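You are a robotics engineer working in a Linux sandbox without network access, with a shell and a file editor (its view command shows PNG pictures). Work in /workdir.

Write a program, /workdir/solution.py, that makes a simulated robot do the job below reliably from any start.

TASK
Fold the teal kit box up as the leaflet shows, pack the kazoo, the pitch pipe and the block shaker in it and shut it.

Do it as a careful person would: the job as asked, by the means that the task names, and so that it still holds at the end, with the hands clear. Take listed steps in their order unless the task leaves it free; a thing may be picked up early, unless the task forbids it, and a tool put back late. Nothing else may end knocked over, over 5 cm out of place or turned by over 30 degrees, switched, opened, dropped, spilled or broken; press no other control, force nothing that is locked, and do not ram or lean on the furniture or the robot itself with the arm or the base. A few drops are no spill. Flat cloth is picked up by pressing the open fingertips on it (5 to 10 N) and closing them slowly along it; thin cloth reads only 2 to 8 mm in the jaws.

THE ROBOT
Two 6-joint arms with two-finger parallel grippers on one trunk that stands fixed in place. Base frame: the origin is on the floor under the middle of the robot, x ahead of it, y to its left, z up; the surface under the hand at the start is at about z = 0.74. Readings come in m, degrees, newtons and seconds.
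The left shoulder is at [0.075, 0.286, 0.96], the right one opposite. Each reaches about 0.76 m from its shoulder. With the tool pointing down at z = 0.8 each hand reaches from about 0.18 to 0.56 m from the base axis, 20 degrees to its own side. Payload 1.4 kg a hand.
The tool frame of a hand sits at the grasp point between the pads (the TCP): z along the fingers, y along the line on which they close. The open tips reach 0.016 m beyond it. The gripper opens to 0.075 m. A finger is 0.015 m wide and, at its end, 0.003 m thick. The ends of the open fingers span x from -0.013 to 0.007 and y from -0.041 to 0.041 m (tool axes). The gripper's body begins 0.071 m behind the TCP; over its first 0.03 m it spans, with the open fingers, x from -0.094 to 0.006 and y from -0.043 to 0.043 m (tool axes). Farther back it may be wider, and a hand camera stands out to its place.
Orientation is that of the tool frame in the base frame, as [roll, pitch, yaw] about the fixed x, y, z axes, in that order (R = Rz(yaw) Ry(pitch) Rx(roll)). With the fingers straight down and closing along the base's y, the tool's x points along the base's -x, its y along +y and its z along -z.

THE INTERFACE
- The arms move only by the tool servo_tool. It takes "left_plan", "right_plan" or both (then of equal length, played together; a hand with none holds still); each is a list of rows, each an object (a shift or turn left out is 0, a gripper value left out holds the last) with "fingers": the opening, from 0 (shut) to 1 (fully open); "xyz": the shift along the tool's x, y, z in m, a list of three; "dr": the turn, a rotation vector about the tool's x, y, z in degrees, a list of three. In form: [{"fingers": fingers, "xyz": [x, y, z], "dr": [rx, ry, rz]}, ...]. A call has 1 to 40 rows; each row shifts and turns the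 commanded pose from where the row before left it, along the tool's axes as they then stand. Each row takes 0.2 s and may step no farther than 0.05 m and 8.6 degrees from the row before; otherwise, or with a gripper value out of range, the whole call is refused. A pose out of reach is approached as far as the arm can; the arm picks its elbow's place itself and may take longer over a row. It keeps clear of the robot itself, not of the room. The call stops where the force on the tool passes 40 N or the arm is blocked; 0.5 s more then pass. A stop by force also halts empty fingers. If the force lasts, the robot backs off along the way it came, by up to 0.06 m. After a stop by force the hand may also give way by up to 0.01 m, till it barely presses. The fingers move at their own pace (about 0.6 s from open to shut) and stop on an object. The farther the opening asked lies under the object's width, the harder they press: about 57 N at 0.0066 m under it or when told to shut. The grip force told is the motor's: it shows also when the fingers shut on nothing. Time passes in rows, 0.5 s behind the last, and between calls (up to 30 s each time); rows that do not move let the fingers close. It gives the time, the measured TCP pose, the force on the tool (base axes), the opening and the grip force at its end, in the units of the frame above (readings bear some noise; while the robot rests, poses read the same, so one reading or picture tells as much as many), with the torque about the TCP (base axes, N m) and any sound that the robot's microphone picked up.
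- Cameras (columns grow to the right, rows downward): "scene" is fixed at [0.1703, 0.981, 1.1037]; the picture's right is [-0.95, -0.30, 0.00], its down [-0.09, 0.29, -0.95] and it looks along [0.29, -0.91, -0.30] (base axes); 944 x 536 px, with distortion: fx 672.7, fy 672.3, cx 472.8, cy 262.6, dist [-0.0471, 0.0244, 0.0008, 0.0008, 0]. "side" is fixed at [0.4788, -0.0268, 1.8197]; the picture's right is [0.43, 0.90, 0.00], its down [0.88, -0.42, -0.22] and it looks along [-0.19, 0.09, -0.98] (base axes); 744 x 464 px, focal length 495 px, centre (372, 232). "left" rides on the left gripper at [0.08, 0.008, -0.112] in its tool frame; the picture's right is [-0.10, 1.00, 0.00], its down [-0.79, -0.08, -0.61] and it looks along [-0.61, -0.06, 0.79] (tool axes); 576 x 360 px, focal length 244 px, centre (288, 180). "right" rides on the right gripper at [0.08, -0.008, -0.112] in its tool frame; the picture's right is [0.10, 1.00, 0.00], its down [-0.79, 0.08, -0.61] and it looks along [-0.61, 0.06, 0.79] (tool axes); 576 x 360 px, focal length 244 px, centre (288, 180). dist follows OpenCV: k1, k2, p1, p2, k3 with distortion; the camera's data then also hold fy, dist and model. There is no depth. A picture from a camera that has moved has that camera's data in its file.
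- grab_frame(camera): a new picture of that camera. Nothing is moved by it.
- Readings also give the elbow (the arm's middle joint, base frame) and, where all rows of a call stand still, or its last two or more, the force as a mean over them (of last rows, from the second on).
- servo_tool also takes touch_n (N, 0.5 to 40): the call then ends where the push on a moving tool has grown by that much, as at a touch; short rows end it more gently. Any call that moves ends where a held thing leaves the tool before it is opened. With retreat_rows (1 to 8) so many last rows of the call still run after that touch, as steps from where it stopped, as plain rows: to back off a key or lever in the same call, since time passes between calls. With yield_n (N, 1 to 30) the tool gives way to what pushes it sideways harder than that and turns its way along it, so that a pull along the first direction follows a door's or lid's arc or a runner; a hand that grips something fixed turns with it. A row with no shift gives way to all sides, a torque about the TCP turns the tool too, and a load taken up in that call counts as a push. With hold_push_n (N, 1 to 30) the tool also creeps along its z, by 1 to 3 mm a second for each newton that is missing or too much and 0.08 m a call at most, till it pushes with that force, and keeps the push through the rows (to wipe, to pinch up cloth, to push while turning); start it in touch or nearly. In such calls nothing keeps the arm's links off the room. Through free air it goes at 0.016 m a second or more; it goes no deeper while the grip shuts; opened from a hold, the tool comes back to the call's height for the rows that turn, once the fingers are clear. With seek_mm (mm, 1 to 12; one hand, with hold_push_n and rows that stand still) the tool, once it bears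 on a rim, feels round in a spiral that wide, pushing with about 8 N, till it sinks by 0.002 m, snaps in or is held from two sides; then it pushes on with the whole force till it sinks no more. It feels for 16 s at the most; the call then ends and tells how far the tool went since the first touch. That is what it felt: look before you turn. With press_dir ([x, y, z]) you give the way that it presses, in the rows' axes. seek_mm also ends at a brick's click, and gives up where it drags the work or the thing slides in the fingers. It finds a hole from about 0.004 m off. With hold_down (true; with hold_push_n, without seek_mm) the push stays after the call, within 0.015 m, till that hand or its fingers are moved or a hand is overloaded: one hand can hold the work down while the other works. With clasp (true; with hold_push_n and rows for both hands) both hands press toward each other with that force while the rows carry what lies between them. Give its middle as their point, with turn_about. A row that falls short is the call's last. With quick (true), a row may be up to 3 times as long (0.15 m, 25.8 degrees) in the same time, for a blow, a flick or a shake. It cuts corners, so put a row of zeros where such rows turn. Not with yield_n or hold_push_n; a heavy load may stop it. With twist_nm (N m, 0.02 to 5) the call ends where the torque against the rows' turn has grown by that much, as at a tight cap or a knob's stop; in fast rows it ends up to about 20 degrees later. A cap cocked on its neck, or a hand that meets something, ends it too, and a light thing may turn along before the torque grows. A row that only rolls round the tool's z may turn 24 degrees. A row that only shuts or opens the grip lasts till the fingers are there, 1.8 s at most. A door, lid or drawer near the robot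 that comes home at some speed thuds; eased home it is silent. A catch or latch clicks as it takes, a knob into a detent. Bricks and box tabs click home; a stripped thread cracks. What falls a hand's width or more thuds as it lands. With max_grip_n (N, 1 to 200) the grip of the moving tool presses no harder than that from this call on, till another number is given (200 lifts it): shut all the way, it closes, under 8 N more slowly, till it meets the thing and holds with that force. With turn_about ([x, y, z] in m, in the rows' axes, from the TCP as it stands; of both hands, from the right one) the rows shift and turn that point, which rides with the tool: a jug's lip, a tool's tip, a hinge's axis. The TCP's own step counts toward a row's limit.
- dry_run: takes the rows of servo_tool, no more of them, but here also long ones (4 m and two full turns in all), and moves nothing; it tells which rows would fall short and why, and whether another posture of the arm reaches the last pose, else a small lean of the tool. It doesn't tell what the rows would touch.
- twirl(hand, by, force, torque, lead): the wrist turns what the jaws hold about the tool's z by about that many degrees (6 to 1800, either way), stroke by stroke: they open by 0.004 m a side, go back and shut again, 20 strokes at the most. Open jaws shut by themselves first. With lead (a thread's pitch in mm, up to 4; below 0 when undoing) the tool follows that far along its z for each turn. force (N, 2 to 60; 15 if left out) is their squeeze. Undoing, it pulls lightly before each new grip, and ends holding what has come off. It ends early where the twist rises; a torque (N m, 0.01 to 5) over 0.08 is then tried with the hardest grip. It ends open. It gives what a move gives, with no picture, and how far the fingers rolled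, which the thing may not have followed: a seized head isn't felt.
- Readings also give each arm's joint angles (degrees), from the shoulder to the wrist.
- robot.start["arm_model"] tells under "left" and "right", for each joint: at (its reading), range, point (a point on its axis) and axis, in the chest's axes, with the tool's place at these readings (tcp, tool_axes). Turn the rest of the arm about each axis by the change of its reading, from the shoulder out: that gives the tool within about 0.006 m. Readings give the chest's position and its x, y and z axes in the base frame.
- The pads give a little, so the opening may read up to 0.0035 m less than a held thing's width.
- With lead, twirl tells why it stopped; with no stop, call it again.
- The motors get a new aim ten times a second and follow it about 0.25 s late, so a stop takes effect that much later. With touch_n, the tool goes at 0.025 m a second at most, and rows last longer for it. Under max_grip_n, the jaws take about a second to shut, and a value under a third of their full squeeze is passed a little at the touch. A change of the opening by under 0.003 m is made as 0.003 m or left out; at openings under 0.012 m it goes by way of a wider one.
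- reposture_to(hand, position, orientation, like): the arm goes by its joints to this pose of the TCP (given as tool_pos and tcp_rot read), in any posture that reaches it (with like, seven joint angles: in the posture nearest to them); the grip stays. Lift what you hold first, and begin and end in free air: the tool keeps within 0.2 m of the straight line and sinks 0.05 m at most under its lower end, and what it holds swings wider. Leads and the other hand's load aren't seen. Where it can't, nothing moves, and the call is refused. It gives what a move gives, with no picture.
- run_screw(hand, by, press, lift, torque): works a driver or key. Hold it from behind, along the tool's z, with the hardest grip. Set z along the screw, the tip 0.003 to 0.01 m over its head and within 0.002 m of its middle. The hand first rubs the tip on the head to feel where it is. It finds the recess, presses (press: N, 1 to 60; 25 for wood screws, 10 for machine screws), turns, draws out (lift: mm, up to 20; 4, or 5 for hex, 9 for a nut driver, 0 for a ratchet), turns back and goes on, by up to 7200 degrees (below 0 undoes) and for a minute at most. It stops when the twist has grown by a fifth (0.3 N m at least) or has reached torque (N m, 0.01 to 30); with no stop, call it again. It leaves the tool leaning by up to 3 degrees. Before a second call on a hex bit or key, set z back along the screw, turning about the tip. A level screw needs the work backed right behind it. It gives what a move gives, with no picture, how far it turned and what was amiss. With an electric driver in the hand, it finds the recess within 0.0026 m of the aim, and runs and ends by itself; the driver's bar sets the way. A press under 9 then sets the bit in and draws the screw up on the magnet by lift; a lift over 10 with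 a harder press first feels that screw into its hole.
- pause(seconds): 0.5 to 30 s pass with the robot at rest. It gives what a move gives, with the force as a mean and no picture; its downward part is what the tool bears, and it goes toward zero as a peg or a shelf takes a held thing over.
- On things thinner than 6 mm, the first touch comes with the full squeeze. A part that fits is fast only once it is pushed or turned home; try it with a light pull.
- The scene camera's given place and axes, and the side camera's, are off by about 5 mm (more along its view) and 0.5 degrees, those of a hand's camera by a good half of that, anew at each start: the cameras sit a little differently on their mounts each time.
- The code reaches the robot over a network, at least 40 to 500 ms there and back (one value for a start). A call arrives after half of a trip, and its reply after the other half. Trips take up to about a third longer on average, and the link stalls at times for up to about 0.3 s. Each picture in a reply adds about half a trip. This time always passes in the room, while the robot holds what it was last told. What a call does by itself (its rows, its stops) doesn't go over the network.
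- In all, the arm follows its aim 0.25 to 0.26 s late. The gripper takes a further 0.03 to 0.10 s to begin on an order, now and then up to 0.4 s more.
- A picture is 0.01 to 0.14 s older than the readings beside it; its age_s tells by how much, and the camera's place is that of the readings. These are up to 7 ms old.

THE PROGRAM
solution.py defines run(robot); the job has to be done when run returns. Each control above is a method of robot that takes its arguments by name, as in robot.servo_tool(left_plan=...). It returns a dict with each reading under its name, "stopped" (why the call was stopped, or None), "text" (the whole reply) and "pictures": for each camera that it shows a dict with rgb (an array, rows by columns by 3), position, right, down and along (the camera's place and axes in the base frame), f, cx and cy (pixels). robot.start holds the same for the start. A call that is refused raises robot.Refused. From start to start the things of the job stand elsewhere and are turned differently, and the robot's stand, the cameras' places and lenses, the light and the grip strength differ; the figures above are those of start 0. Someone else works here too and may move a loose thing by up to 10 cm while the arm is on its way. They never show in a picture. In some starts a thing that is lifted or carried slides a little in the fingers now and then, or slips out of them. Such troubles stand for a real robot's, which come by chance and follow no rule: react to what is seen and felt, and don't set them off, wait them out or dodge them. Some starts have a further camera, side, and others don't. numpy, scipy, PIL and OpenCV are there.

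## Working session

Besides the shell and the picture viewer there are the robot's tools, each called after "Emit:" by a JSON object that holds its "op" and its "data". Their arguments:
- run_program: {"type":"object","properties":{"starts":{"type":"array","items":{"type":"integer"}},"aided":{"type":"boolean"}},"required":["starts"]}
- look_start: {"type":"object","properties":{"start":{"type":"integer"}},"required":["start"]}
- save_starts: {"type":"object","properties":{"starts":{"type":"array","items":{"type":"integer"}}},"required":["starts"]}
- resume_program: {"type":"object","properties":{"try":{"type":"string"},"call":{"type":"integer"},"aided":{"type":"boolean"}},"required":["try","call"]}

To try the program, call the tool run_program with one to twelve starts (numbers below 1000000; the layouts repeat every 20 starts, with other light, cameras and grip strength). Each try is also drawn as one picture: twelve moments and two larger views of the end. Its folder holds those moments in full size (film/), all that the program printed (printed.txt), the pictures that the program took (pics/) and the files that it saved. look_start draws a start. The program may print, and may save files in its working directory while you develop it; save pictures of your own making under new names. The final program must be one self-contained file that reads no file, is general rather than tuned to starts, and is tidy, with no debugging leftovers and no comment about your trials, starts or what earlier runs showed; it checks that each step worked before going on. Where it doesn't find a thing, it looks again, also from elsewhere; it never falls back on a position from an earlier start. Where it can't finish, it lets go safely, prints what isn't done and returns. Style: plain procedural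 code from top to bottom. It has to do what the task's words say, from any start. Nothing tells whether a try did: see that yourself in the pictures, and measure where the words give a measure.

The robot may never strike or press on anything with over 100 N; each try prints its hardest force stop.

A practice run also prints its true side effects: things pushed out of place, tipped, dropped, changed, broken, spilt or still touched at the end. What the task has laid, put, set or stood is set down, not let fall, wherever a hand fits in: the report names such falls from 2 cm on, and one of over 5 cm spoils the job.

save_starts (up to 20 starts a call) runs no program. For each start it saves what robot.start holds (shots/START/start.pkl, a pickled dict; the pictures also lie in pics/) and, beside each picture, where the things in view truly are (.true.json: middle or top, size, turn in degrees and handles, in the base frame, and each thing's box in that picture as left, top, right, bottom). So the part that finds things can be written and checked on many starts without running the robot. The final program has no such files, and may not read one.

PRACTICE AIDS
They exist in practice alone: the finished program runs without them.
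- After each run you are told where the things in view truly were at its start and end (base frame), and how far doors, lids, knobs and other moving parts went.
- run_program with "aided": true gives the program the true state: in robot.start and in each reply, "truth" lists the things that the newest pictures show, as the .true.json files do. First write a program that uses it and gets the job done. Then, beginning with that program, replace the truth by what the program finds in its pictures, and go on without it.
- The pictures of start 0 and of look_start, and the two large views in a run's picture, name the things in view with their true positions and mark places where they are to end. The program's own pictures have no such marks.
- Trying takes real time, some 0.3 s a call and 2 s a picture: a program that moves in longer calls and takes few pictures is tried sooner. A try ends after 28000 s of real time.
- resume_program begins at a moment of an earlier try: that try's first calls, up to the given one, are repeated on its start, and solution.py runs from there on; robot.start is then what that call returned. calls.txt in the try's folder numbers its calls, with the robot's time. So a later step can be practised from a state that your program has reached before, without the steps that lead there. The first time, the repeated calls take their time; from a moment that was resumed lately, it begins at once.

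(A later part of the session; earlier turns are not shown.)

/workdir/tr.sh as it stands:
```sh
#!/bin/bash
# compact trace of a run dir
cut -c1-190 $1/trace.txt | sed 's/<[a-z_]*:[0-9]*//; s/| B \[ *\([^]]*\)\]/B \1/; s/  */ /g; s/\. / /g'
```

```bash
cd /workdir && cat src/b_vis.py src/f_main.py src/z_dev.py
```

```text
# ---------------------------------------------------------------- the box's shape

def both_halves(half):
    return half + [(-x, y) for x, y in half[::-1]]


def mirrored(outline):
    return [(-x, y) for x, y in outline[::-1]]


CARD = 3.0
SIDE = [(81.5, -83.2), (126.6, -83.2), (126.6, 83.2), (81.5, 83.2)]
FRONT_EAR = [(84.5, -83.2), (84.5, -140.8), (114.5, -140.8), (125.6, -121), (125.6, -83.2)]
BACK_EAR = [(84.5, 83.2), (125.6, 83.2), (125.6, 114), (114.5, 134), (84.5, 134)]
WING = [(77, 136.5), (86, 139.5), (96, 147.5), (105, 160), (113.5, 178), (113.5, 274), (77, 288)]
# Each panel of the flat blank, in mm: the panel that it hangs on, a point and the axis of its crease, its outline.
PANELS = {
    'floor': (None, (0, 0), (0, 0), both_halves([(81.5, -86.5), (81.5, 86.5)])),
    'near side': ('floor', (-81.5, 0), (0, 1), mirrored(SIDE)),
    'far side': ('floor', (81.5, 0), (0, -1), SIDE),
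    'near front ear': ('near side', (0, -83.2), (-1, 0), mirrored(FRONT_EAR)),
    'far front ear': ('far side', (0, -83.2), (-1, 0), FRONT_EAR),
    'near back ear': ('near side', (0, 83.2), (1, 0), mirrored(BACK_EAR)),
    'far back ear': ('far side', (0, 83.2), (1, 0), BACK_EAR),
    'front wall': ('floor', (0, -86.5), (-1, 0), both_halves([(83, -131.7), (83, -86.5)])),
    'wall top': ('front wall', (0, -131.7), (-1, 0), both_halves([(79, -138.4), (79, -131.7)])),
    'inner wall': ('wall top', (0, -138.4), (-1, 0), both_halves(
        [(27.5, -180.8), (29.5, -183.4), (60.5, -183.4), (62.5, -180.8), (76.5, -180.8), (79, -138.4)])),
    'back wall': ('floor', (0, 86.5), (1, 0), both_halves([(81.5, 86.5), (81.5, 131.6)])),
    'lid': ('back wall', (0, 131.6), (1, 0), both_halves([(77, 131.6), (77, 295.2)])),
    'near wing': ('lid', (-77, 0), (0, 1), mirrored(WING)),
    'far wing': ('lid', (77, 0), (0, -1), WING),
    'lid flap': ('lid', (0, 295.2), (1, 0), both_halves([(72.5, 295.2), (60, 331.2)])),
}


def panel_frames(angles):
    """For each panel the rotation and shift that take it from the flat blank to its folded place."""
    frames = {}
    for name, (parent, point, axis, _) in PANELS.items():
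        R0, t0 = frames.get(parent, (np.eye(3), np.array([0, 0, CARD / 2])))
        R, p = turn(np.array([*axis, 0]) * angles.get(name, 0)), np.array([*point, 0])
        frames[name] = R0 @ R, R0 @ (p - R @ p) + t0
    return frames


def on_panel(name, xyz, angles=None):
    """Where a point of the flat blank (z from the card's middle) stands in the box's frame."""
    R, t = panel_frames(S['angles'] if angles is None else angles)[name]
    return np.asarray(xyz, float) @ R.T + t


def angle(*names):
    return sum(S['angles'].get(name, 0) for name in names)


def hangs_on(panel, crease):
    return panel is not None and (panel == crease or hangs_on(PANELS[panel][0], crease))


def rim_samples(spacing=4.0):
    """Points along every panel's outline, with the outline's direction and the panel's number."""
    points, ways, owners = [], [], []
    for number, panel in enumerate(PANELS.values()):
        outline = np.array(panel[3], float)
        for a, b in zip(outline, np.roll(outline, -1, 0)):
            n = int(np.linalg.norm(b - a) / spacing)
            for i in range(n):
                points.append([*(a + (b - a) * (i + 0.5) / n), 0])
                ways.append([*unit(b - a), 0])
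                owners.append(number)
    return np.array(points), np.array(ways), np.array(owners)


def blank_raster():
    """The number of the panel at each quarter millimetre of the flat blank, and -1 beside it."""
    raster = np.full((2200, 1120), -1, np.int8)
    for number, panel in enumerate(PANELS.values()):
        cv2.fillPoly(raster, [np.round((panel[3] - RASTER_CORNER) * 64 - 8).astype(np.int32)], number, shift=4)
    return raster


RASTER_CORNER = np.array([-140, -200])
RASTER = blank_raster()
RIM, RIM_WAY, RIM_OWNER = rim_samples()


def cast(p, rays, frames, names=PANELS, behind=None):
    """How far rays from p go till they meet these panels, and whether they meet a teal face or a cut edge."""
    def panel_at(xy):
        column, row = np.clip((xy - RASTER_CORNER) * 4, 0, np.array(RASTER.shape[::-1]) - 1).astype(int).T
        return RASTER[row, column]

    depth, teal = behind or (np.full(len(rays), 1e6), np.zeros(len(rays), bool))
    for number, name in enumerate(PANELS):
        if name in names:
            A, t = frames[name]
            start, ways = (p - t) @ A, rays @ A
            near, far = [(np.sign(start[2]) * face * CARD / 2 - start[2]) / (ways[:, 2] + 1e-12) for face in (1, -1)]
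            first, last = [panel_at(start[:2] + s[:, None] * ways[:, :2]) for s in (near, far)]
            distance = np.where(first == number, near, far)
            hit = ((first == number) | (last == number)) & (distance > 0) & (distance < depth)
            depth, teal = np.where(hit, distance, depth), np.where(hit, first >= 0, teal)
    return depth, teal


# ---------------------------------------------------------------- pictures

def camera_axes(picture):
    return Rotation.from_matrix(np.array([picture['right'], picture['down'], picture['along']]).T).as_matrix()


def project(picture, p, R, points):
    """Pixels of points for a camera at p with the axes R."""
    q = (points - p) @ R
    xy = q[..., :2] / np.maximum(q[..., 2:], 1e-6)
    if 'dist' in picture:
        k1, k2 = picture['dist'][:2]
        r2 = np.minimum((xy ** 2).sum(-1, keepdims=True), 1.5)
        xy = xy * (1 + k1 * r2 + k2 * r2 ** 2)
    return xy * [picture['f'], picture.get('fy', picture['f'])] + [picture['cx'] - 0.5, picture['cy'] - 0.5]


def sample(image, pixels):
    return map_coordinates(image, [pixels[..., 1], pixels[..., 0]], order=1, mode='nearest')


def rays_through(picture, R, pixels):
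    """Directions, of depth 1, through pixels of a hand's camera."""
    xy = (pixels - [picture['cx'] - 0.5, picture['cy'] - 0.5]) / picture['f']
    return np.c_[xy, np.ones(len(xy))] @ R.T


def beside_gripper(picture, gap):
    """1 for the pixels of a hand's camera that its own gripper does not cover."""
    half = gap / 2
    finger = np.array([(7, half, 16), (7, half + 3, 16), (-13, half, 16), (7, half + 23, -47),
                       (7, half + 25, -70), (-60, half, -60)])
    body = np.array([(x, y, z) for x in (-60, 7) for y in (-46, 46) for z in (-64, -90)])
    covered = np.zeros(picture['rgb'].shape[:2], np.uint8)
    for part in (finger, finger * [1, -1, 1], body):
        corners = project(picture, *camera_on_hand(picture, S['est']), part * MM)
        cv2.fillConvexPoly(covered, cv2.convexHull(corners.astype(np.int32)), 1)
    return 1 - cv2.dilate(covered, np.ones((13, 13), np.uint8)).astype(np.float32)


def prepared(picture, hand=None):
    """A picture with its colour layers; a hand's also with the joint readings and the camera's nominal mount."""
    picture = dict(picture, hand=hand, usable=np.ones(picture['rgb'].shape[:2], np.float32))
    if hand:
        p, R = read_pose(hand)
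        picture.update(q=read_joints(hand), gap=gap_of(hand),
                       mount=(R.T @ (picture['position'] - p), R.T @ camera_axes(picture)))
        picture['usable'] = beside_gripper(picture, picture['gap'])
    r, g, b = cv2.GaussianBlur(picture['rgb'].astype(np.float32), (0, 0), 0.7).transpose(2, 0, 1)
    share = 2 * (np.minimum(g, b) - r) / (g + b + 30)
    picture.update(level=(g + b) / 2 - r, share=share, green=g,
                   teal=np.clip((share - 0.17) / 0.12, -1, 1) * np.clip(np.maximum(r, g) / 20, 0, 1) * picture['usable'])
    return picture


def grab(camera):
    return prepared(S['robot'].grab_frame(camera=camera)['pictures'][camera], camera if camera in HANDS else None)


def camera_on_hand(picture, est):
    cal = est[CAL[picture['hand']]]
    return picture['mount'][0] + cal[6:9] * MM, turn(cal[9:12]) @ picture['mount'][1]


def camera_pose(picture, est=None):
    """True place (m) and axes of a camera in the base frame."""
    if not picture['hand']:
        return np.array(picture['position']), camera_axes(picture)
    est = S['est'] if est is None else est
    hand, q = picture['hand'], picture['q']
    p, R = forward(hand, q + offsets(hand, q, est))[:2]
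    shift, axes = camera_on_hand(picture, est)
    return p + R @ shift, R @ axes


def camera_in_box(picture, est=None):
    p, R = camera_pose(picture, est)
    origin, axes = box_frame(est)
    return (p - origin) @ axes / MM, axes.T @ R


def slopes(function):
    """Jacobian of a function of the estimate."""
    value = function(S['est'])
    return np.array([(function(S['est'] + 0.01 * e) - value) / 0.01 for e in np.eye(len(S['est']))]).T


def find_tip(rgb, near, half=20, zoom=4):
    """Pixel of a fingertip's apex: the top of the grey finger against the coloured card."""
    u, v = np.round(near).astype(int) - half
    patch = cv2.resize(rgb[v:v + 2 * half, u:u + 2 * half].astype(np.float32), None, fx=zoom, fy=zoom,
                       interpolation=cv2.INTER_CUBIC)
    colour = patch[..., 1:].mean(2) - patch[..., 0]
    card = np.median(colour[:6 * zoom])
    count, labels, stats, _ = cv2.connectedComponentsWithStats((colour < card / 2).astype(np.uint8))
    if card < 25 or count < 2:
        return None
    finger = 1 + np.argmax(stats[1:, 4] * (stats[1:, 1] + stats[1:, 3] == len(patch)))
    top = stats[finger, 1]
    columns = np.nonzero(labels[top:top + 2 * zoom] == finger)[1]
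    if top < 3 or np.ptp(columns) > 8 * zoom:
        return None
    return np.array([u + (columns.mean() + 0.5) / zoom, v + top / zoom]) - 0.5


def learn_mount(picture):
    """Correct the camera's place on the hand by where the open fingertips show."""
    half = (picture['gap'] / 2 + 1.5) * MM
    apexes = np.array([[0.0065, -half, 0.015], [0.0065, half, 0.015]])

    def expected(est):
        return project(picture, *camera_on_hand(picture, est), apexes).ravel()

    seen = [find_tip(picture['rgb'], pixel) for pixel in expected(S['est']).reshape(2, 2)]
    if any(pixel is None for pixel in seen):
        return False
    J, surprise = slopes(expected), np.ravel(seen) - expected(S['est'])
    spread = J @ S['cov'] @ J.T + 0.4 ** 2 * np.eye(4)
    if surprise @ np.linalg.solve(spread, surprise) > 25:
        return False
    gain = S['cov'] @ J.T @ np.linalg.inv(spread)
    S['est'] = S['est'] + gain @ surprise
    S['cov'] = S['cov'] - gain @ J @ S['cov']
    return True


def edge_matches(picture, p, R, angles, reach, ignore):
    """Points where the model's teal ends, their normals in the picture, and how far along these it truly ends.

    Also tells the points' panels, and how many points were looked for.
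    """
    frames = panel_frames(angles)
    A, t = (np.array(part)[RIM_OWNER] for part in zip(*frames.values()))
    facing = np.sign(((p - t) * A[:, :, 2]).sum(1, keepdims=True))
    middle, way = np.einsum('nij,nj->ni', A, RIM) + t, np.einsum('nij,nj->ni', A, RIM_WAY) * facing
    points = np.r_[middle + facing * A[:, :, 2] * CARD / 2, middle - facing * A[:, :, 2] * CARD / 2]
    owners, pixels = np.tile(RIM_OWNER, 2), project(picture, p, R, points)
    along = project(picture, p, R, points + 0.1 * np.r_[way, -way]) - pixels
    normals = np.c_[-along[:, 1], along[:, 0]] / (np.linalg.norm(along, axis=1, keepdims=True) + 1e-12)
    distance = (points - p) @ R[:, 2]
    keep = (pixels > 3).all(1) & (pixels < np.array(picture['teal'].shape[::-1]) - 4).all(1) & (distance > 20)
    keep &= (sample(picture['usable'], pixels) > 0.9) & ~ignore[owners]
    points, owners, pixels, normals, distance = (part[keep] for part in (points, owners, pixels, normals, distance))
    (depth_in, teal_in), (depth_out, teal_out), (_, teal_far) = (
        cast(p, rays_through(picture, R, pixels + k * normals), frames) for k in (-1.2, 1.2, 7 if reach > 8 else 1.8))
    keep = teal_in & ~teal_out & ~teal_far & (np.minimum(abs(depth_in - distance), abs(depth_out - distance)) < 8)
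    points, owners, pixels, normals = (part[keep] for part in (points, owners, pixels, normals))

    steps = np.arange(-reach - 3, reach + 3.01, 0.5)
    lines = pixels[:, None] + steps[None, :, None] * normals[:, None]
    level, share, green, usable = (sample(picture[layer], lines) for layer in ('level', 'share', 'green', 'usable'))
    drop = level[:, 4:-8] - level[:, 8:-4]
    beyond = share[:, 12:] if reach > 8 else np.minimum(share[:, 9:-3], share[:, 12:])
    score = drop / (green[:, :-12] + 40) * ((share[:, :-12] > 0.25) & (beyond < 0.17) & (usable[:, 12:] > 0.5))
    score *= np.exp(-0.5 * (steps[6:-6] / reach) ** 2)
    rows, best = np.arange(len(score)), np.clip(score.argmax(1), 1, score.shape[1] - 2)
    a, b, c = drop[rows, best - 1], drop[rows, best], drop[rows, best + 1]
    shifts = steps[6:-6][best] + 0.5 * np.clip(0.5 * (a - c) / np.minimum(a - 2 * b + c, -1e-3), -1, 1)
    found = score[rows, best] > 0.08
    return points[found], normals[found], shifts[found], owners[found], len(points)


def best_angles(picture, p, R, creases):
    """The angles of these creases at which the model's teal covers the picture's best."""
    rows, columns = 2 * np.array(np.nonzero(picture['teal'][::2, ::2]))
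    rays, evidence = rays_through(picture, R, np.c_[columns, rows]), picture['teal'][rows, columns]
    moving = [name for name in PANELS if any(hangs_on(name, crease) for crease in creases)]
    depth, teal = cast(p, rays, panel_frames(S['angles']), set(PANELS) - set(moving))

    def cover(degrees, every):
        frames = panel_frames({**S['angles'], **dict(zip(creases, degrees))})
        return evidence[::every] @ cast(p, rays[::every], frames, moving, (depth[::every], teal[::every]))[1]

    step = 3 * len(creases)
    best = max(product(range(0, 115, step), repeat=len(creases)), key=lambda degrees: cover(degrees, len(creases) ** 2))
    return dict(zip(creases, max(product(*(a + np.arange(-2, 3) * step / 3 for a in best)), key=lambda degrees: cover(degrees, 1))))


def fit_box(picture, creases=()):
    """Fit the box's edges in a hand's picture; correct the estimate and these creases' angles, and tell if it fits."""
    p0, R0 = camera_in_box(picture)

    def view(est):
        p, R = camera_in_box(picture, est)
        return np.r_[p, turn_of(R @ R0.T)]

    H = slopes(view)
    view_cov = H @ S['cov'] @ H.T + np.diag(np.square([1.2, 1.2, 0.8, 0.2, 0.2, 0.2]))
    prior = np.eye(6 + len(creases)) / 6.0 ** 2
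    prior[:6, :6] = np.linalg.inv(view_cov)
    moved_by = np.array([[hangs_on(name, crease) for name in PANELS] for crease in creases], bool).reshape(-1, len(PANELS))
    x, start, unknown = np.zeros(len(prior)), dict(S['angles']), moved_by.any(0)
    for reach in (40, 30, 20, 12, 8, 5, 6, 4, 3, 3):
        p, R = p0 + x[:3], turn(x[3:6]) @ R0
        if reach == 6 and creases:
            start.update(best_angles(picture, p, R, creases))
            unknown[:] = False
        angles = {**start, **{crease: start.get(crease, 0) + d for crease, d in zip(creases, x[6:])}}
        points, normals, shifts, owners, sought = edge_matches(picture, p, R, angles, reach, unknown)
        if len(points) < 12:
            return False
        motions = [-np.tile(e, (len(points), 1)) for e in np.eye(3)]
        motions += [-np.radians(np.cross(e, points - p)) for e in np.eye(3)]
        for crease, moves in zip(creases, moved_by):
            A, t = panel_frames(angles)[crease]
            hinge, axis = (A[:, :2] @ part for part in PANELS[crease][1:3])
            motions.append(np.radians(np.cross(axis, points - hinge - t)) * moves[owners, None])
        pixels = project(picture, p, R, points)
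        J = np.array([((project(picture, p, R, points + 0.01 * m) - pixels) * normals).sum(1) / 0.01 for m in motions]).T
        scale, change = max(0.7, reach / 4), np.zeros(len(x))
        for k in range(5):
            weights = (1 / (1 + ((shifts - J @ change) / scale) ** 2) ** 2 if k else np.full(len(J), 0.25)) / (2 * scale) ** 2
            information = J.T @ (J * weights[:, None]) + prior
            change = np.linalg.solve(information, J.T @ (weights * shifts) - prior @ x)
        x += change
    good = abs(shifts - J @ change) < 1.3
    S['fit'] = (p0 + x[:3], turn(x[3:6]) @ R0, {**start, **{crease: start[crease] + d for crease, d in zip(creases, x[6:])}}, good.sum(), len(J), sought, x, [int((good & moves[owners]).sum()) for moves in moved_by])  # DEV
    if good.sum() < max(40, 0.4 * sought) or any((good & moves[owners]).sum() < 5 for moves in moved_by):
        return False
    gain = S['cov'] @ H.T @ prior[:6, :6]
    S['est'] = S['est'] + gain @ x[:6]
    S['cov'] = S['cov'] - gain @ (view_cov - np.linalg.inv(information)[:6, :6]) @ gain.T
    S['angles'].update({crease: start[crease] + d for crease, d in zip(creases, x[6:])})
    return True


def box_may_have_moved(mm, degrees):
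    S['cov'][BOX, BOX] += np.diag(np.square([mm, mm, degrees]))


# ---------------------------------------------------------------- the job

# Views from which each hand learns its arm's offsets: shift from the box's middle (mm), and orientation.
VIEWS = {'left': [((-20, 60, 170), aim(0)), ((0, 100, 110), aim(-70)), ((0, 20, 100), aim(55))],
         'right': [((-10, -70, 170), aim(30)), ((0, -90, 100), aim(90, (15, 0))), ((-20, -100, 100), aim(0, (10, 10)))]}


def get_bearings():
    """Find the blank, learn from it where the hands truly are, and find the instruments and the free table."""
    pictures = [grab(camera) for camera in S['robot'].start['pictures']]
    park('right')
    for xy in ((330, 250), (330, 20), (450, 150), None):
        if find_box(pictures):
            break
        if xy is None:
            raise Failed('the box is not to be seen')
        pictures.append(look_down_on('left', xy, 0, 230))
    middle = np.array([np.clip(S['est'][BOX][0], 320, 420), S['est'][BOX][1], 0])
    for hand, views in VIEWS.items():
        pictures = [look(hand, ((middle + shift) * MM + TABLE_Z * UP, R)) for shift, R in views]
        if hand == 'left':
            S['room'] = free_table_beyond(pictures)
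            park('left')
    S['bare spots'] = bare_spots(survey(list(ITEMS)))


def let_go():
    """Put back what the right hand carries, open both hands and take them out of the way."""
    for hand in reversed(HANDS):
        try:
            if hand == 'right' and S['taken from'] and gap_of(hand) > 10:
                set_down(*S['taken from'])
            lift(hand, 120, min(75, gap_of(hand) + 20) if gap_of(hand) > 0.5 else None)
            park(hand)
        except Failed as why:
            print(f'The {hand} hand is not clear: {why}.')
    S['taken from'] = None
    box_may_have_moved(8, 3)


STEPS = [('find the box and the instruments', get_bearings),
         ('make room for the folding', make_room),
         ('fold the sides up', raise_sides),
         ('crease the inner wall', crease_inner_wall),
         ('fold the front ears in', fold_front_ears),
         ('fold the back ears in', fold_back_ears),
         ('fold the front wall up', raise_front_wall),
         ('lock the inner wall', lock_front_wall),
         ("fold the lid's wings and flap up", raise_wings_and_flap),
         ('square the back ears', square_back_ears),
         ('fold the back wall up', raise_back_wall),
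         ('pack the instruments', pack),
         ('shut the lid', shut)]


def run(robot):
    begin(robot)
    for number, (what, step) in enumerate(STEPS):
        for _ in range(4):
            try:
                step()
                break
            except Failed as why:
                print(f'Trying to {what}: {why}.')
                let_go()
        else:
            print('Not done: ' + '; '.join(what for what, _ in STEPS[number:]) + '.')
            return
    print('The box is folded, packed and shut.')


# ---------------------------------------------------------------- DEV ONLY
import pickle, os, re, builtins, sys, time as _time
from PIL import Image
np.set_printoptions(precision=1, suppress=True, linewidth=200)
TN = {'left side': 'near side', 'right side': 'far side', 'left front ear': 'near front ear', 'right front ear': 'far front ear',
      'left back ear': 'near back ear', 'right back ear': 'far back ear', 'left lid wing': 'near wing', 'right lid wing': 'far wing'}
SHORT = {'near side': 'nS', 'far side': 'fS', 'near front ear': 'nFE', 'far front ear': 'fFE', 'near back ear': 'nBE', 'far back ear': 'fBE',
         'front wall': 'FW', 'wall top': 'WT', 'inner wall': 'IW', 'back wall': 'BW', 'lid': 'L', 'near wing': 'nW', 'far wing': 'fW', 'lid flap': 'LF'}
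D = {'n': 0, 'truth': {}, 'calls': 0, 'fresh': set(), 'last': {}, 't0': _time.time(), 'notes': []}
def log(*a, f='log.txt'):
    with open(f, 'a') as h: builtins.print(*a, file=h)
def print(*a): log('!!', *a)
def true_angles(): return {n: t['now'] for n, t in D['truth'].items() if 'now' in t}
def true_box():
    b = D['truth'].get('teal kit box'); return np.array([b['centre'][0] * 1000, b['centre'][1] * 1000, b['yaw']]) if b else np.full(3, np.nan)
def true_item(n):
    b = D['truth'].get(n); return np.array([b['centre'][0] * 1000, b['centre'][1] * 1000, b['yaw'] % 180, b['centre'][2] * 1000 - 740, b['tilt']]) if b else np.full(5, np.nan)
def angs(a): return ' '.join(f'{SHORT[n]}{v:.0f}' for n, v in a.items() if abs(v) > 0.5)
class Spy:
    def __init__(s, robot): s.r = robot; s.start = robot.start; s.Refused = robot.Refused; s.see(robot.start)
    def see(s, r):
        D['fresh'] = set()
        for t in r.get('truth') or []:
            n = t['name'].replace('teal kit box ', ''); D['truth'][TN.get(n, n)] = t; D['fresh'].add(TN.get(n, n))
    def __getattr__(s, k):
        def f(**kw):
            r = getattr(s.r, k)(**kw)
            if k == 'dry_run':
                D['dry'] = D.get('dry', 0) + 1; D['calls'] += D.get('drycount', 1)
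                if 'short' in r['text']: log('   dry', sys._getframe(3).f_code.co_name, r['text'][:170], f='trace.txt')
                return r
            D['calls'] += 1; s.see(r)
            if k == 'grab_frame': return r
            if 'out of reach' in r['text'] or r['stopped']: log('   TEXT', ' / '.join(l for l in r['text'].splitlines() if 'reach' in l or 'stop' in l)[:330])
            fr, chain = sys._getframe(1), []
            while fr and fr.f_code.co_name != 'run':
                if fr.f_code.co_name not in ('send', 'play', 'move', 'w', 'wait', '<listcomp>', '_look', '_pinch', 'exp', 'go'): chain.append(f'{fr.f_code.co_name}:{fr.f_lineno}')
                fr = fr.f_back
            keep_, S['reply'] = S['reply'], r
            a = true_angles(); ch = {n: v for n, v in a.items() if abs(v - D['last'].get(n, 0)) > 0.7}; D['last'].update(ch)
            hs = [h for h in HANDS if h + '_plan' in kw]
            log(D['calls'], f"{r['time']:.0f}s", '<'.join(chain[:2]), '|', ' '.join(f'{SHORT[n]}{v:.0f}' for n, v in ch.items()), '| B', true_box(),
                *[f"| {h[0]}{tip_in_box(h)} g{gap_of(h):.1f}/{r[h + '_grasp_force']:.0f} F{(np.array(r[h + '_force']) @ box_frame()[1]).round()}" for h in hs],
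                *[l for l in r['text'].splitlines() if 'heard' in l], r['stopped'] or '', f='trace.txt')
            if D.get('pinch') and k == 'servo_tool':
                ph, crease = 'left', D['pinch']; inward = np.cross([*PANELS[crease][2], 0.0], UP); y = box_frame()[1].T @ tip_pose(ph)[1][:, 1]
                i = (tip_in_box(ph) - [*PANELS[crease][1], 0]) @ inward + abs(y @ inward) * gap_of(ph) / 2
                if r[ph + '_force'][2] > 8: D['notes'].append(f"i{i:.0f} g{gap_of(ph):.0f} F{r[ph + '_force'][2]:.0f} A{a.get(crease, 0):.0f}" + (f"+{a.get('wall top', 0):.0f}" if crease == 'inner wall' else ''))
            S['reply'] = keep_
            for l in r['text'].splitlines():
                if 'heard' in l: log('   SOUND', l)
            return r
        return f
def say(tag='', hands=()):
    log(f"[{D['calls']} {S['reply']['time']:.0f}s real {_time.time() - D['t0']:.0f}] {tag} |", angs(true_angles()), '| box', true_box(),
        *[f"| {h[0]} {tip_in_box(h)} g{gap_of(h):.1f}" for h in hands])
def overlay(c, p, R, ang, s=1.0):
    im = cv2.resize(c['rgb'], None, fx=s, fy=s, interpolation=cv2.INTER_CUBIC)
    for n, (A, t) in panel_frames(ang).items():
        o = np.array(PANELS[n][3]) @ A[:, :2].T + t + np.sign((p - t) @ A[:, 2]) * CARD / 2 * A[:, 2]
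        cv2.polylines(im, [np.clip(((project(c, p, R, o) + .5) * s - .5) * 8, -1e5, 1e5).astype(np.int32)], True, (255, 0, 0), 1, cv2.LINE_AA, 3)
    return im
def shot(cam, tag=''):
    c = S['robot'].grab_frame(camera=cam)['pictures'][cam]; im = c['rgb']
    if cam not in HANDS:
        o, B = box_frame(); ctr = o + B @ [0, D.get('focus', 0), 0.05]; uv = project(c, c['position'], camera_axes(c), ctr); w = 0.27 * c['f'] / np.linalg.norm(ctr - c['position'])
        im = np.array(Image.fromarray(im).resize((640, 400), Image.BICUBIC) if w > 400 else Image.fromarray(im).crop((int(uv[0] - w), int(uv[1] - w * .625), int(uv[0] + w), int(uv[1] + w * .625))).resize((640, 400), Image.BICUBIC))
    keep(im, tag)
def keep(im, tag):
    os.makedirs('v', exist_ok=True); Image.fromarray(im).save(f"v/{D['calls']:03d}_{tag.replace(' ', '_')}.png")
def state(): return {k: v for k, v in S.items() if k != 'robot'}
def dump(name):
    pickle.dump(({**state(), 'reply': {k: v for k, v in S['reply'].items() if k != 'pictures'}}, D), open(f'st_{name}.pkl', 'wb'))
def restore(robot, path):
    s, d = pickle.load(open(path, 'rb')); S.update(s); D.update(d, t0=_time.time()); S['robot'] = Spy(robot)
def slim(p): return {**{k: v for k, v in p.items() if k not in ('usable', 'level', 'share', 'green', 'teal', 'rgb')}, 'png': cv2.imencode('.png', p['rgb'])[1]}
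def save_case(kind, obj):
    os.makedirs('c', exist_ok=True); D['n'] += 1; pickle.dump(obj, open(f"c/{kind}_{D['calls']:03d}_{D['n']}.pkl", 'wb'))
_fit_box, _spot_item, _pinch, _begin, _free, _let_go = fit_box, spot_item, pinch, begin, free_table_beyond, let_go
def fit_box(picture, creases=()):
    before = pickle.loads(pickle.dumps({k: S[k] for k in ('est', 'cov', 'angles', 'arm')})); S['fit'] = None
    ok = _fit_box(picture, creases); f = S['fit']; a = true_angles()
    save_case('fit', dict(S=before, picture=slim(picture), creases=list(creases), angles=a, box=true_box(), ok=ok))
    log(f"  {D['calls']} fit {picture['hand'][0]} {'ok' if ok else 'BAD'}", *([f'{f[3]}/{f[5]} d{f[6][:3].round()}', ' '.join(f'{SHORT[c]}{f[2][c]:.0f}/{a.get(c, np.nan):.0f}(n{n})' for c, n in zip(creases, f[7]))] if f else []),
        'box', S['est'][BOX].round(), 'err', (S['est'][BOX] - true_box()).round())
    return ok
def spot_item(name, pictures, centre, half, step):
    r = _spot_item(name, pictures, centre, half, step); t = true_item(name)
    save_case('spot', dict(S={k: S[k] for k in ('est', 'cov', 'angles', 'arm')}, pictures=[slim(p) for p in pictures], name=name, args=(centre, half, step), true=t))
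    if r is not None or not np.abs(t[:2] - centre).max() > half: log(f"  {D['calls']} spot {name[:5]} n{len(pictures)}", r, 'true', t)
    return r
def pinch(name, *a):
    D['pinch'] = name; D['notes'] = []
    try: _pinch(name, *a)
    finally: D['pinch'] = None; log('     pinch', SHORT[name], ' | '.join(D['notes']), f"bias {S['landing'].get(name, 0):.0f}")
def begin(robot): _begin(Spy(robot))
def free_table_beyond(pictures):
    r = _free(pictures); l = D['truth'].get('leaflet')
    save_case('free', dict(S={k: S[k] for k in ('est', 'cov', 'angles', 'arm')}, pictures=[slim(p) for p in pictures], leaflet=l))
    log(f'  room {r:.0f}', l and (l['centre'], l['size'], l['yaw'])); return r
def let_go():
    say('FAILED', HANDS); shot('scene', 'failed'); _let_go()
def _wrap(i, step):
    def w():
        step(); say(f'== {i} {step.__name__}'); dump(str(i))
        if i >= 7: shot('scene', step.__name__); dump(str(i))
        log(f"   resume {i} at {D['calls']}")
    return w
STEPS = [(what, _wrap(i, step)) for i, (what, step) in enumerate(STEPS)]
_run = run
def go(robot, first=0, last=99, path=None):
    global STEPS, begin
    STEPS = STEPS[first:last + 1]
    if path: begin = lambda robot: restore(robot, path)
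    _run(robot)
def run(robot):
    import traceback
    try: exp(robot)
    except Exception as e:
        log('ERR', repr(e), [f'{f.name}:{f.line[:70]}' for f in traceback.extract_tb(e.__traceback__)[1:]][-4:])
        try: say('end'); shot('scene', 'err')
        except Exception: pass
def same_start(run, step): return f"/workdir/runs/{run:03d}_start{os.getcwd().split('start')[-1]}/st_{step}.pkl"
```

```bash
cd /workdir && cat src/c_find.py src/e_pack.py
```

```text
# ---------------------------------------------------------------- finding things

# Length and width of each instrument, and the height at which its colour shows, in mm.
ITEMS = {'pitch pipe': (52, 52, 17), 'kazoo': (108, 22, 9), 'block shaker': (70, 34, 15)}


def from_above(picture, layer, centre, half, step, height):
    """A picture's layer redrawn on a level plane (mm), rows along x and columns along y; 0 where it isn't seen."""
    ticks = np.arange(-half, half + 1, step)
    x, y = np.meshgrid(centre[0] + ticks, centre[1] + ticks, indexing='ij')
    points = np.stack([x, y, np.full(x.shape, height)], -1) * MM + TABLE_Z * UP
    p, R = camera_pose(picture)
    pixels = project(picture, p, R, points).astype(np.float32)
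    return cv2.remap(layer * picture['usable'], pixels, None, cv2.INTER_LINEAR) * ((points - p) @ R[:, 2] > 0.03)


def match_shape(pictures, layers, outlines, yaws, centre, half, step, height):
    """Score (1 at best), x, y and yaw at which a flat shape covers the layers' evidence and its surroundings don't."""
    total = sum(from_above(picture, layer, centre, half, step, height) for picture, layer in zip(pictures, layers))
    seen = sum(from_above(picture, 1, centre, half, step, height) for picture in pictures)
    evidence = (total / np.maximum(seen, 1)).astype(np.float32)
    size = max(np.linalg.norm(outline, axis=1).max() for outline in outlines)
    band = int(np.ceil((8 + size / 20) / step))
    radius = int(size / step) + band + 2
    best = (-1, 0, 0, 0)
    for yaw in yaws:
        shape = np.zeros((2 * radius + 1, 2 * radius + 1), np.float32)
        for outline in outlines:
            corners = (outline @ turn([0, 0, yaw])[:2, :2].T)[:, ::-1] / step + radius
            cv2.fillPoly(shape, [np.round(corners * 16).astype(np.int32)], 1, shift=4)
        ring = cv2.dilate(shape, cv2.getStructuringElement(cv2.MORPH_ELLIPSE, (2 * band + 1, 2 * band + 1))) - shape
        scores = cv2.filter2D(evidence, -1, (shape / shape.sum() - ring / ring.sum()) / 2, borderType=cv2.BORDER_CONSTANT)
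        row, column = np.unravel_index(scores.argmax(), scores.shape)
        best = max(best, (scores.max(), centre[0] - half + row * step, centre[1] - half + column * step, yaw))
    return best


def find_box(pictures):
    """Search the whole table for the box's outline; put the estimate there, and tell if it was found."""
    outlines = [on_panel(name, np.c_[panel[3], np.zeros(len(panel[3]))])[:, :2] for name, panel in PANELS.items()]
    score, *place = match_shape(pictures, [picture['teal'] for picture in pictures], outlines,
                                range(-60, 61, 3), (400, 100), 600, 5, CARD)
    if score > 0.3:
        S['est'][BOX] = place
        box_may_have_moved(15, 4)
    return score > 0.3


def look(hand, waypoint, *creases):
    """Look at the box from a waypoint, or failing that from places near it; measure its place and these creases."""
    side = 1 if hand == 'left' else -1
    for shift in ((0, 0, 0), (-10, 25, 50), (-20, -25, 100), (-30, 60, 20)):
        p = waypoint[0] + np.array(shift) * [1, side, 1] * MM
        try:
            travel(hand, (p, leant(hand, [p], waypoint[1]), 75, NO_PUSH))
        except Failed:
            continue
        picture = grab(hand)
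        if S['mounted'].count(hand) < 2 and learn_mount(picture):
            S['mounted'].append(hand)
        box_may_have_moved(3, 1)
        known = S['est'].copy(), S['cov'].copy()
        if fit_box(picture, creases) or (find_box([picture]) and fit_box(picture, creases)):
            return picture
        S['est'], S['cov'] = known
    raise Failed('the box does not look as it should')


def look_over_box():
    look('left', at((-10, 70, 140), aim(0)))


def hues(picture):
    """Logarithms of red over green and of green over blue, and the latter's value for the table's wood."""
    logs = np.log(cv2.GaussianBlur(picture['rgb'].astype(np.float32), (0, 0), 0.8) + 8)
    red, yellow = logs[..., 0] - logs[..., 1], logs[..., 1] - logs[..., 2]
    wood = (red > 0.03) & (red < 0.45) & (yellow > 0.18) & (yellow < 0.7)
    return red, yellow, np.median(yellow[wood]) if wood.any() else 0.35


def item_evidence(picture, name):
    """From -1 to 1, how far each pixel has the colour of this instrument."""
    red, yellow, wood = hues(picture)
    margins = {'kazoo': np.minimum((yellow - 0.9) / 0.2, np.minimum(0.6 - red, red + 0.2) / 0.1),
               'block shaker': np.min([red - 0.6 * wood - 0.13, red - 0.75 * yellow - 0.04, yellow - 0.03, 1.3 - red], 0) / 0.06,
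               'pitch pipe': np.minimum((0.6 * wood - yellow) / 0.06, (0.25 - abs(red)) / 0.08)}
    return np.clip(margins[name], -1, 1)


def spot_item(name, pictures, centre, half, step):
    """x, y (mm) and yaw of an instrument within half of centre, or None."""
    length, width, height = ITEMS[name]
    if name == 'pitch pipe':
        yaws, outline = [0], [(np.cos(a), np.sin(a)) for a in np.linspace(0, 2 * np.pi, 24)]
    else:
        yaws, outline = np.arange(0, 180, 3 * step), [(1, 1), (-1, 1), (-1, -1), (1, -1)]
    score, *place = match_shape(pictures, [item_evidence(picture, name) for picture in pictures],
                                [np.array(outline) * [length / 2, width / 2]], yaws, centre, half, step, height)
    return np.array(place, float) if score > 0.5 else None


def look_down_on(hand, xy, yaw, height):
    """A picture that has a place of the table (mm) in the clear, above the fingers."""
    p = np.array([*xy, height]) * MM + TABLE_Z * UP
    p[0] = np.clip(p[0], 0.27, 0.5)
    travel(hand, (p, leant(hand, [p], aim(yaw)), 75, NO_PUSH))
    return grab(hand)


def survey(names):
    """Look over the table on the right from one side after another, till these instruments are found; tell the pictures."""
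    pictures, around = [], (S['est'][BOX][0] + 20, min(S['est'][BOX][1] - 330, -170))
    for shift, yaw in (((-60, 0), 0), ((0, -30), 75), ((70, 0), 10), ((0, 40), -55), ((-70, 130), 45), ((-70, -130), -20)):
        pictures.append(look_down_on('right', np.add(around, shift), yaw, 200))
        if len(pictures) > 1:
            S['items'].update({name: spot_item(name, pictures, (450, -100), 420, 3) for name in names})
            if all(S['items'][name] is not None for name in names):
                break
    return pictures


def bare_table(pictures, centre, half, step):
    """A map round a place (mm) of where any of the pictures shows the table's wood."""
    bare = 0
    for picture in pictures:
        red, yellow, wood = hues(picture)
        wooden = (yellow > 0.5 * wood) & (yellow < 0.85) & (red > 0) & (red < 0.75 * yellow + 0.04)
        bare = np.maximum(bare, from_above(picture, wooden.astype(np.float32), centre, half, step, 0))
    return bare


def bare_spots(pictures):
    """Places (mm) in easy reach of the right hand with room for an instrument, the handiest first."""
    centre, half, step = np.array([400, -260]), 150, 5
    share = cv2.blur(bare_table(pictures, centre, half, step), (25, 19))
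    spots = [centre + (row * step - half, column * step - half)
             for row in range(14, 47, 2) for column in range(14, 45, 2) if share[row, column] > 0.93]
    return sorted(spots, key=lambda spot: np.linalg.norm(spot - centre))


def free_table_beyond(pictures):
    """How far from the robot (x, mm) the table is bare behind the blank, where the leaflet stands."""
    origin, axes = box_frame()
    blank = (origin / MM + RIM @ axes.T)[:, 0].max()
    free = bare_table(pictures, (blank, origin[1] / MM), 120, 2)[65:].mean(1) > 0.7
    return blank + 10 + 2 * np.argmin(np.r_[free, False])


# ---------------------------------------------------------------- packing and shutting

SEATS = {'pitch pipe': (24, -25), 'kazoo': (-38, 7), 'block shaker': (24, 42)}   # in the box, lengthwise along its y
CARRY = 62           # mm by which a carried instrument is lifted
SLANT = turn([0, -20, 0])   # of the carrying hand, which keeps its broad fingers clear of the box's back


def grip_on(name, place, height=0):
    """Place and orientation of the right hand's fingertips round an instrument, and the hand's yaw."""
    p = np.array([*place[:2], height + 3]) * MM + TABLE_Z * UP
    radial = np.degrees(np.arctan2(*outward('right', p)[1::-1]))
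    off = 0 if name == 'pitch pipe' else (place[2] - radial + 90) % 180 - 90
    leans = sorted(product((0, 8, -8, 16, -16), range(-30, 41, 5)), key=lambda lean: 3 * abs(lean[0]) + abs(lean[1]))
    for (side, back), yaw in product(leans, (radial + off, radial + off - 180 * np.sign(off))):
        R = aim(yaw) @ SLANT @ turn([0, back, 0]) @ turn([side, 0, 0])
        if reaches('right', p, R) and reaches('right', p + CARRY * MM * UP, R):
            return p + abs(R[2, 1]) * (ITEMS[name][1] / 2 + 10) * MM * UP, R, yaw
    raise Failed(f'the {name} is out of reach')


def awkward(name):
    """Whether an instrument lies too far or too near to be taken with about the slant that suits the box."""
    _, R, yaw = grip_on(name, S['items'][name])
    side, back, _ = turn_of((aim(yaw) @ SLANT).T @ R)
    return abs(side) > 4 or not -12 < back < 7


def floor_under(place):
    """Height (mm) of what an instrument at this place lies on: the box's floor, or the table."""
    origin, axes = box_frame()
    return CARD if (abs((place[:2] - origin[:2] / MM) @ axes[:2, :2]) < 83).all() else 0


def hover_over(name):
    """Bring the right hand over an instrument, and measure from there where it lies now."""
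    for twist in (0, 0, 35, 0, -35, 0):
        if S['items'].get(name) is None:
            survey([name])
        place = S['items'][name]
        if place is None:
            break
        p, R, _ = grip_on(name, place)
        R = turn([0, 0, twist]) @ R
        above = p - 0.08 * R[:, 2]
        travel('right', (above, leant('right', [above], R), 75, NO_PUSH))
        S['items'][name] = seen = spot_item(name, [grab('right')], place[:2], 150, 1.5)
        if seen is not None and np.linalg.norm((seen - place)[:2]) < 15 and abs((seen[2] - place[2] + 90) % 180 - 90) < 12:
            return
    raise Failed(f'the {name} is not to be found')


def take(name):
    """Pick up the instrument under the right hand; tell the fingertips' height (mm) over its base, orientation and yaw."""
    width, floor = ITEMS[name][1], floor_under(S['items'][name])
    p, R, yaw = grip_on(name, S['items'][name], floor)
    wide = min(75, width + 24)
    move(step=15, grip=200, right=[(p - back * MM * R[:, 2], R, wide, NO_PUSH) for back in (45, 32)])
    settle('right')
    move(step=6, right=[(p, R, wide, NO_PUSH)])
    if abs(close_on('right', 18) - width) > 7:
        raise Failed(f'the fingers missed the {name}')
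    S['taken from'] = p, R
    move(step=10, right=[(p + CARRY * MM * UP, R, None, NO_PUSH)])
    return (p[2] - TABLE_Z) / MM - floor, R, yaw


def set_down(p, R):
    """Carry what the right hand holds to a place, lower it till it stands, and let go."""
    held = gap_of('right')
    over = np.r_[p[:2], S['hand']['right']['goal'][0][2]]
    move(step=18, right=[(over, R, None, NO_PUSH)])
    settle('right')
    if gap_of('right') < held - 8:
        raise Failed('an instrument slipped from the fingers')
    move(step=8, right=[(p + 0.008 * UP, R, None, NO_PUSH)])
    move(step=3, rest=2, right=[(p - 0.0005 * UP, R, None, NO_PUSH)])
    S['taken from'] = None
    move(step=12, grip=200, right=[(p, R, held + 12, NO_PUSH)] * 3 + [(p - 0.04 * R[:, 2], R, None, NO_PUSH)])
    lift('right', 90)


def set_aside(name):
    """Move an instrument to a bare spot of the table that is in easy reach and out of the blank's way."""
    others = [place[:2] for other, place in S['items'].items() if other != name and place is not None]
    spots = [spot for spot in S['bare spots'] if all(np.linalg.norm(spot - other) > 95 for other in others)]
    if not spots:
        raise Failed(f'there is no room to set the {name} aside')
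    hover_over(name)
    height, R, yaw = take(name)
    p = np.r_[spots[0], height] * MM + TABLE_Z * UP
    turns = sorted(range(-90, 91, 15), key=lambda degrees: abs(yaw + degrees - 10))
    for degrees in turns:
        if all(reaches('right', p + z * UP, turn([0, 0, degrees]) @ R) for z in (0, CARRY * MM)):
            set_down(p, turn([0, 0, degrees]) @ R)
            S['items'][name] = np.r_[spots[0], yaw + degrees]
            return
    raise Failed(f'the {name} cannot be set aside')


def in_the_way(name):
    """Whether the blank would come near an instrument as it slides to where it is folded."""
    length, width, _ = ITEMS[name]
    place, first = S['items'][name], S['est'][BOX]
    ends = place[:2] + np.outer([-1, 0, 1], turn([0, 0, place[2]])[:2, 0]) * (length - width) / 2
    for share in np.linspace(0.2, 1, 9):
        x, y, yaw = first + share * (np.array([min(WORK_X, S['room'] - 152), FRONT_Y, 0]) - first)
        rim = RIM[:, :2] @ turn([0, 0, yaw])[:2, :2].T + (x, y)
        if np.linalg.norm(rim[:, None] - ends, axis=2).min() < width / 2 + 32 * share:
            return True
    return False


def make_room():
    """Set aside the instruments that lie in the way of the folding."""
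    for name in sorted(ITEMS, key=lambda name: S['items'][name][0] if S['items'].get(name) is not None else 0):
        if S['items'].get(name) is not None and in_the_way(name):
            set_aside(name)
    park('right')


def look_into_box():
    """Measure the box's place from the right hand, and tell which instruments lie on its floor."""
    picture = look('right', at((0, 10, 110), aim(90) @ SLANT))
    origin, axes = box_frame()
    packed = []
    for name in ITEMS:
        place = spot_item(name, [picture], origin[:2] / MM, 130, 1.5)
        if place is not None:
            S['items'][name] = place
            length, width, _ = ITEMS[name]
            ends = place[:2] + np.outer([-1, 1], turn([0, 0, place[2]])[:2, 0]) * (length - width) / 2
            if (abs((ends - origin[:2] / MM) @ axes[:2, :2] - [0, 4]) < np.array([79, 81]) - width / 2).all():
                packed.append(name)
    return packed


def pack():
    """Set the instruments down in the box, one after the other, till all three are seen in it."""
    park('left')
    for _ in range(7):
        packed = look_into_box()
        missing = [name for name in SEATS if name not in packed]
        if not missing:
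            return
        name = missing[0]
        hover_over(name)
        if awkward(name):
            set_aside(name)
            hover_over(name)
        height, R, yaw = take(name)
        R = turn([0, 0, 90 - yaw]) @ R
        move(step=18, right=[at((*SEATS[name], CARRY + height), R)])
        box_may_have_moved(3, 1)
        fit_box(grab('right'))
        p, R, *_ = at((*SEATS[name], CARD + height), R)
        set_down(p, R)
        S['items'][name] = np.r_[p[:2] / MM, S['est'][BOX][2] + 90]
    raise Failed(f"not in the box: {', '.join(missing)}")


def behind_lid(wall, lid, up, lean, clear=0):
    """The left hand's shut fingers against the lid's outside, so far up from its crease."""
    return at(on_panel('lid', (0, 131.6 + up, -3.5 - clear), {'back wall': wall, 'lid': lid}), aim(0, (lean, 0)), 0)


def astride_hinge(lid, gap=64, lean=None, push=0):
    """The left hand with one finger on the lid and the other behind the upright back wall."""
    front = on_panel('lid', (0, 186.6 + (lid - 60) / 5, 0), {'back wall': 90, 'lid': lid})
    R = aim(0, (-np.degrees(np.arcsin((front[2] - 39) / (gap + 1.5))) if lean is None else lean, 0))
    return at(front + R[:, 1] * (gap / 2 + 1.5), R, gap, (0, -push, 0))


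def astride_flap(lid, back, lean, gap, up=0, push=(0, 0)):
    """The right hand with one finger on the lid, so far back from the flap's crease, and the other before the flap."""
    R = aim(0, (lean, 0))
    top = on_panel('lid', (0, 295.2 - back, -1.5 - up), {'back wall': 90, 'lid': lid})
    return at(top - R[:, 1] * gap / 2, R, gap, (0, *push))


def bring_lid_over():
    """Sweep the back wall upright and the lid two thirds down from behind, and keep them so with the left hand."""
    wall, lid = angle('back wall'), angle('lid')
    hold_front_wall()
    travel('left', at((0, 320, 190), aim(0, (-25, 0)), 0))
    sweep = [(55, 5, 115, -48), (62, 10, 105, -45), (62, 12, 55, -45), (75, 22, 55, -40), (91, 35, 55, -35),
             (91, 50, 55, -30), (91, 62, 55, -26)] if lid < 20 else [(91, max(lid, 50), 55, -30), (91, 62, 55, -26)]
    up = 120 if lid < 20 else 55
    move(step=15, left=[behind_lid(wall, lid, up, -45, 70), behind_lid(wall, lid, up, -50, 15)])
    move(step=6, left=[behind_lid(wall, lid, up, -50)] + [behind_lid(max(wall, b), *rest) for b, *rest in sweep])
    move(step=2.5, left=[astride_hinge(60, gap, -26) for gap in np.linspace(4, 64, 16)])
    move(step=3, angle=2, left=[astride_hinge(60)])
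    move(step=8, right=[at(xyz, aim(0, (40, 0)), 0) for xyz in ((0, -81, 48), (0, -95, 58), (0, -135, 90))])
    move(step=2, left=[astride_hinge(66)])
    S['angles'].update({'back wall': 90, 'lid': 61})


def tuck_flap_in():
    """Bend the flap square with the right hand, lead it down behind the inner wall, and press the lid home."""
    strokes = [(62, 14, 45, 45), (66, 16, 50, 36), (70, 19, 52, 28), (74, 20, 52, 26), (78, 20, 50, 26), (82, 20, 48, 26),
               (83, 20, 35, 26), (84, 20, 20, 26), (85, 20, 10, 26)]
    follow = [astride_hinge(lid + 2, push=1) for lid, *_ in strokes]
    release = astride_hinge(88, 72)
    move(step=10, right=[at((0, -135, 130), aim(0, (40, 0)), 50)])
    box_may_have_moved(4, 1)
    fit_box(grab('right'), ['lid', 'lid flap'])
    move(step=10, right=[astride_flap(61, 12, 40, 50, 20)])
    settle('right')
    for stroke, left in zip(strokes, follow):
        move(step=2, angle=3, rest=1, right=[astride_flap(*stroke, push=(1.5 if stroke[0] < 83 else 0, -1))], left=[left])
    move(step=2, rest=1, right=[astride_flap(85, 20, 10, gap) for gap in (20, 14, 8, 2)])
    move(step=2, rest=1, right=[astride_flap(88.5, 20, 10, 2, push=(0, -3))])
    wait(12)
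    move(step=5, left=[release])
    lift('left', 130)
    move(step=3, right=[astride_flap(88.5, 20, 10, 2, 20)])
    lift('right', 120)
    S['angles'].update({'back wall': 88, 'lid': 92, 'lid flap': 87})


def shut():
    """Shut the lid, and see that it stays shut."""
    for _ in range(3):
        park('left')
        look('right', at((0, -20, 170), aim(30, (20, 0))), 'back wall', 'lid')
        if angle('back wall') > 80 and angle('back wall', 'lid') > 176:
            park('right')
            return
        bring_lid_over()
        tuck_flap_in()
        wait(5)
    raise Failed('the lid does not stay shut')
```

```bash
cd /workdir && grep "pinch IW" runs/086_*/log.txt | cut -c1-260; cat sm.sh t2.sh
```

```text
runs/086_start12/log.txt:     pinch IW i26 g74 F14 A0+-0 | i23 g64 F15 A0+0 | i26 g64 F18 A7+7 | i22 g54 F19 A30+16 bias 0
runs/086_start12/log.txt:     pinch IW i5 g57 F15 A13+3 | i5 g44 F15 A14+2 | i6 g41 F22 A44+10 bias 0
runs/086_start12/log.txt:     pinch IW i24 g75 F17 A24+3 | i23 g61 F14 A24+3 | i22 g50 F19 A53+18 bias 0
runs/086_start12/log.txt:     pinch IW i30 g75 F16 A26+4 | i29 g60 F15 A36+9 | i35 g45 F21 A79+18 | i34 g33 F21 A97+16 | i34 g33 F21 A98+16 | i34 g22 F20 A113+16 bias 0
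runs/086_start16/log.txt:     pinch IW i25 g75 F18 A0+0 | i25 g65 F14 A0+0 | i28 g65 F21 A6+7 | i20 g52 F18 A19+26 bias 0
runs/086_start16/log.txt:     pinch IW i24 g75 F16 A6+9 | i23 g63 F14 A6+9 | i21 g51 F20 A31+33 bias 0
runs/086_start3/log.txt:     pinch IW i25 g75 F16 A0+-0 | i24 g65 F16 A0+0 | i27 g65 F22 A7+8 | i21 g54 F19 A16+31 bias 0
runs/086_start3/log.txt:     pinch IW i25 g74 F18 A3+13 | i24 g64 F16 A3+13 | i23 g52 F22 A18+48 bias 0
runs/086_start3/log.txt:     pinch IW i26 g75 F18 A7+25 | i24 g55 F16 A10+30 | i27 g49 F24 A17+65 bias 0
runs/086_start8/log.txt:     pinch IW i25 g75 F17 A0+-0 | i21 g63 F14 A0+0 | i23 g62 F20 A7+7 | i20 g51 F19 A-0+0 bias 0
runs/086_start8/log.txt:     pinch IW i25 g75 F15 A-0+0 | i22 g65 F16 A-0+0 | i24 g64 F20 A7+7 | i22 g52 F20 A-0+0 bias 0
runs/086_start8/log.txt:     pinch IW i23 g75 F16 A-0+0 | i22 g66 F16 A-0+0 | i24 g66 F20 A7+7 | i18 g52 F19 A18+27 bias 0
runs/086_start8/log.txt:     pinch IW i23 g74 F15 A5+11 | i19 g60 F15 A6+11 | i19 g51 F19 A18+40 bias 0
runs/086_start8/log.txt:     pinch IW i23 g75 F16 A5+20 | i21 g60 F15 A5+20 | i20 g49 F22 A18+54 bias 0
#!/bin/bash
# sm.sh RUN : step summary
for d in runs/$1_*; do echo "# ${d#runs/}"; grep -E "^!!|ERR|== ${2:-[0-9]+} |FAILED|SOUND" $d/log.txt | sed -E 's/ real [0-9]*//; s/\| l \[.*//; s/\.( |\])/\1/g; s/  +/ /g' | cut -c1-${3:-170}; done
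#!/bin/bash
# t2.sh DIR FROMCALL [TO]
./tr.sh runs/$1 | awk -v a=$2 -v b=${3:-9999} '$1>=a && $1<=b' | sed 's/stopped in row.*left the tool.*/SLIP/; s/ [0-9]*s / /' | cut -c1-140
grep -E "ERR|TEXT.*reach" runs/$1/log.txt | cut -c1-260
```

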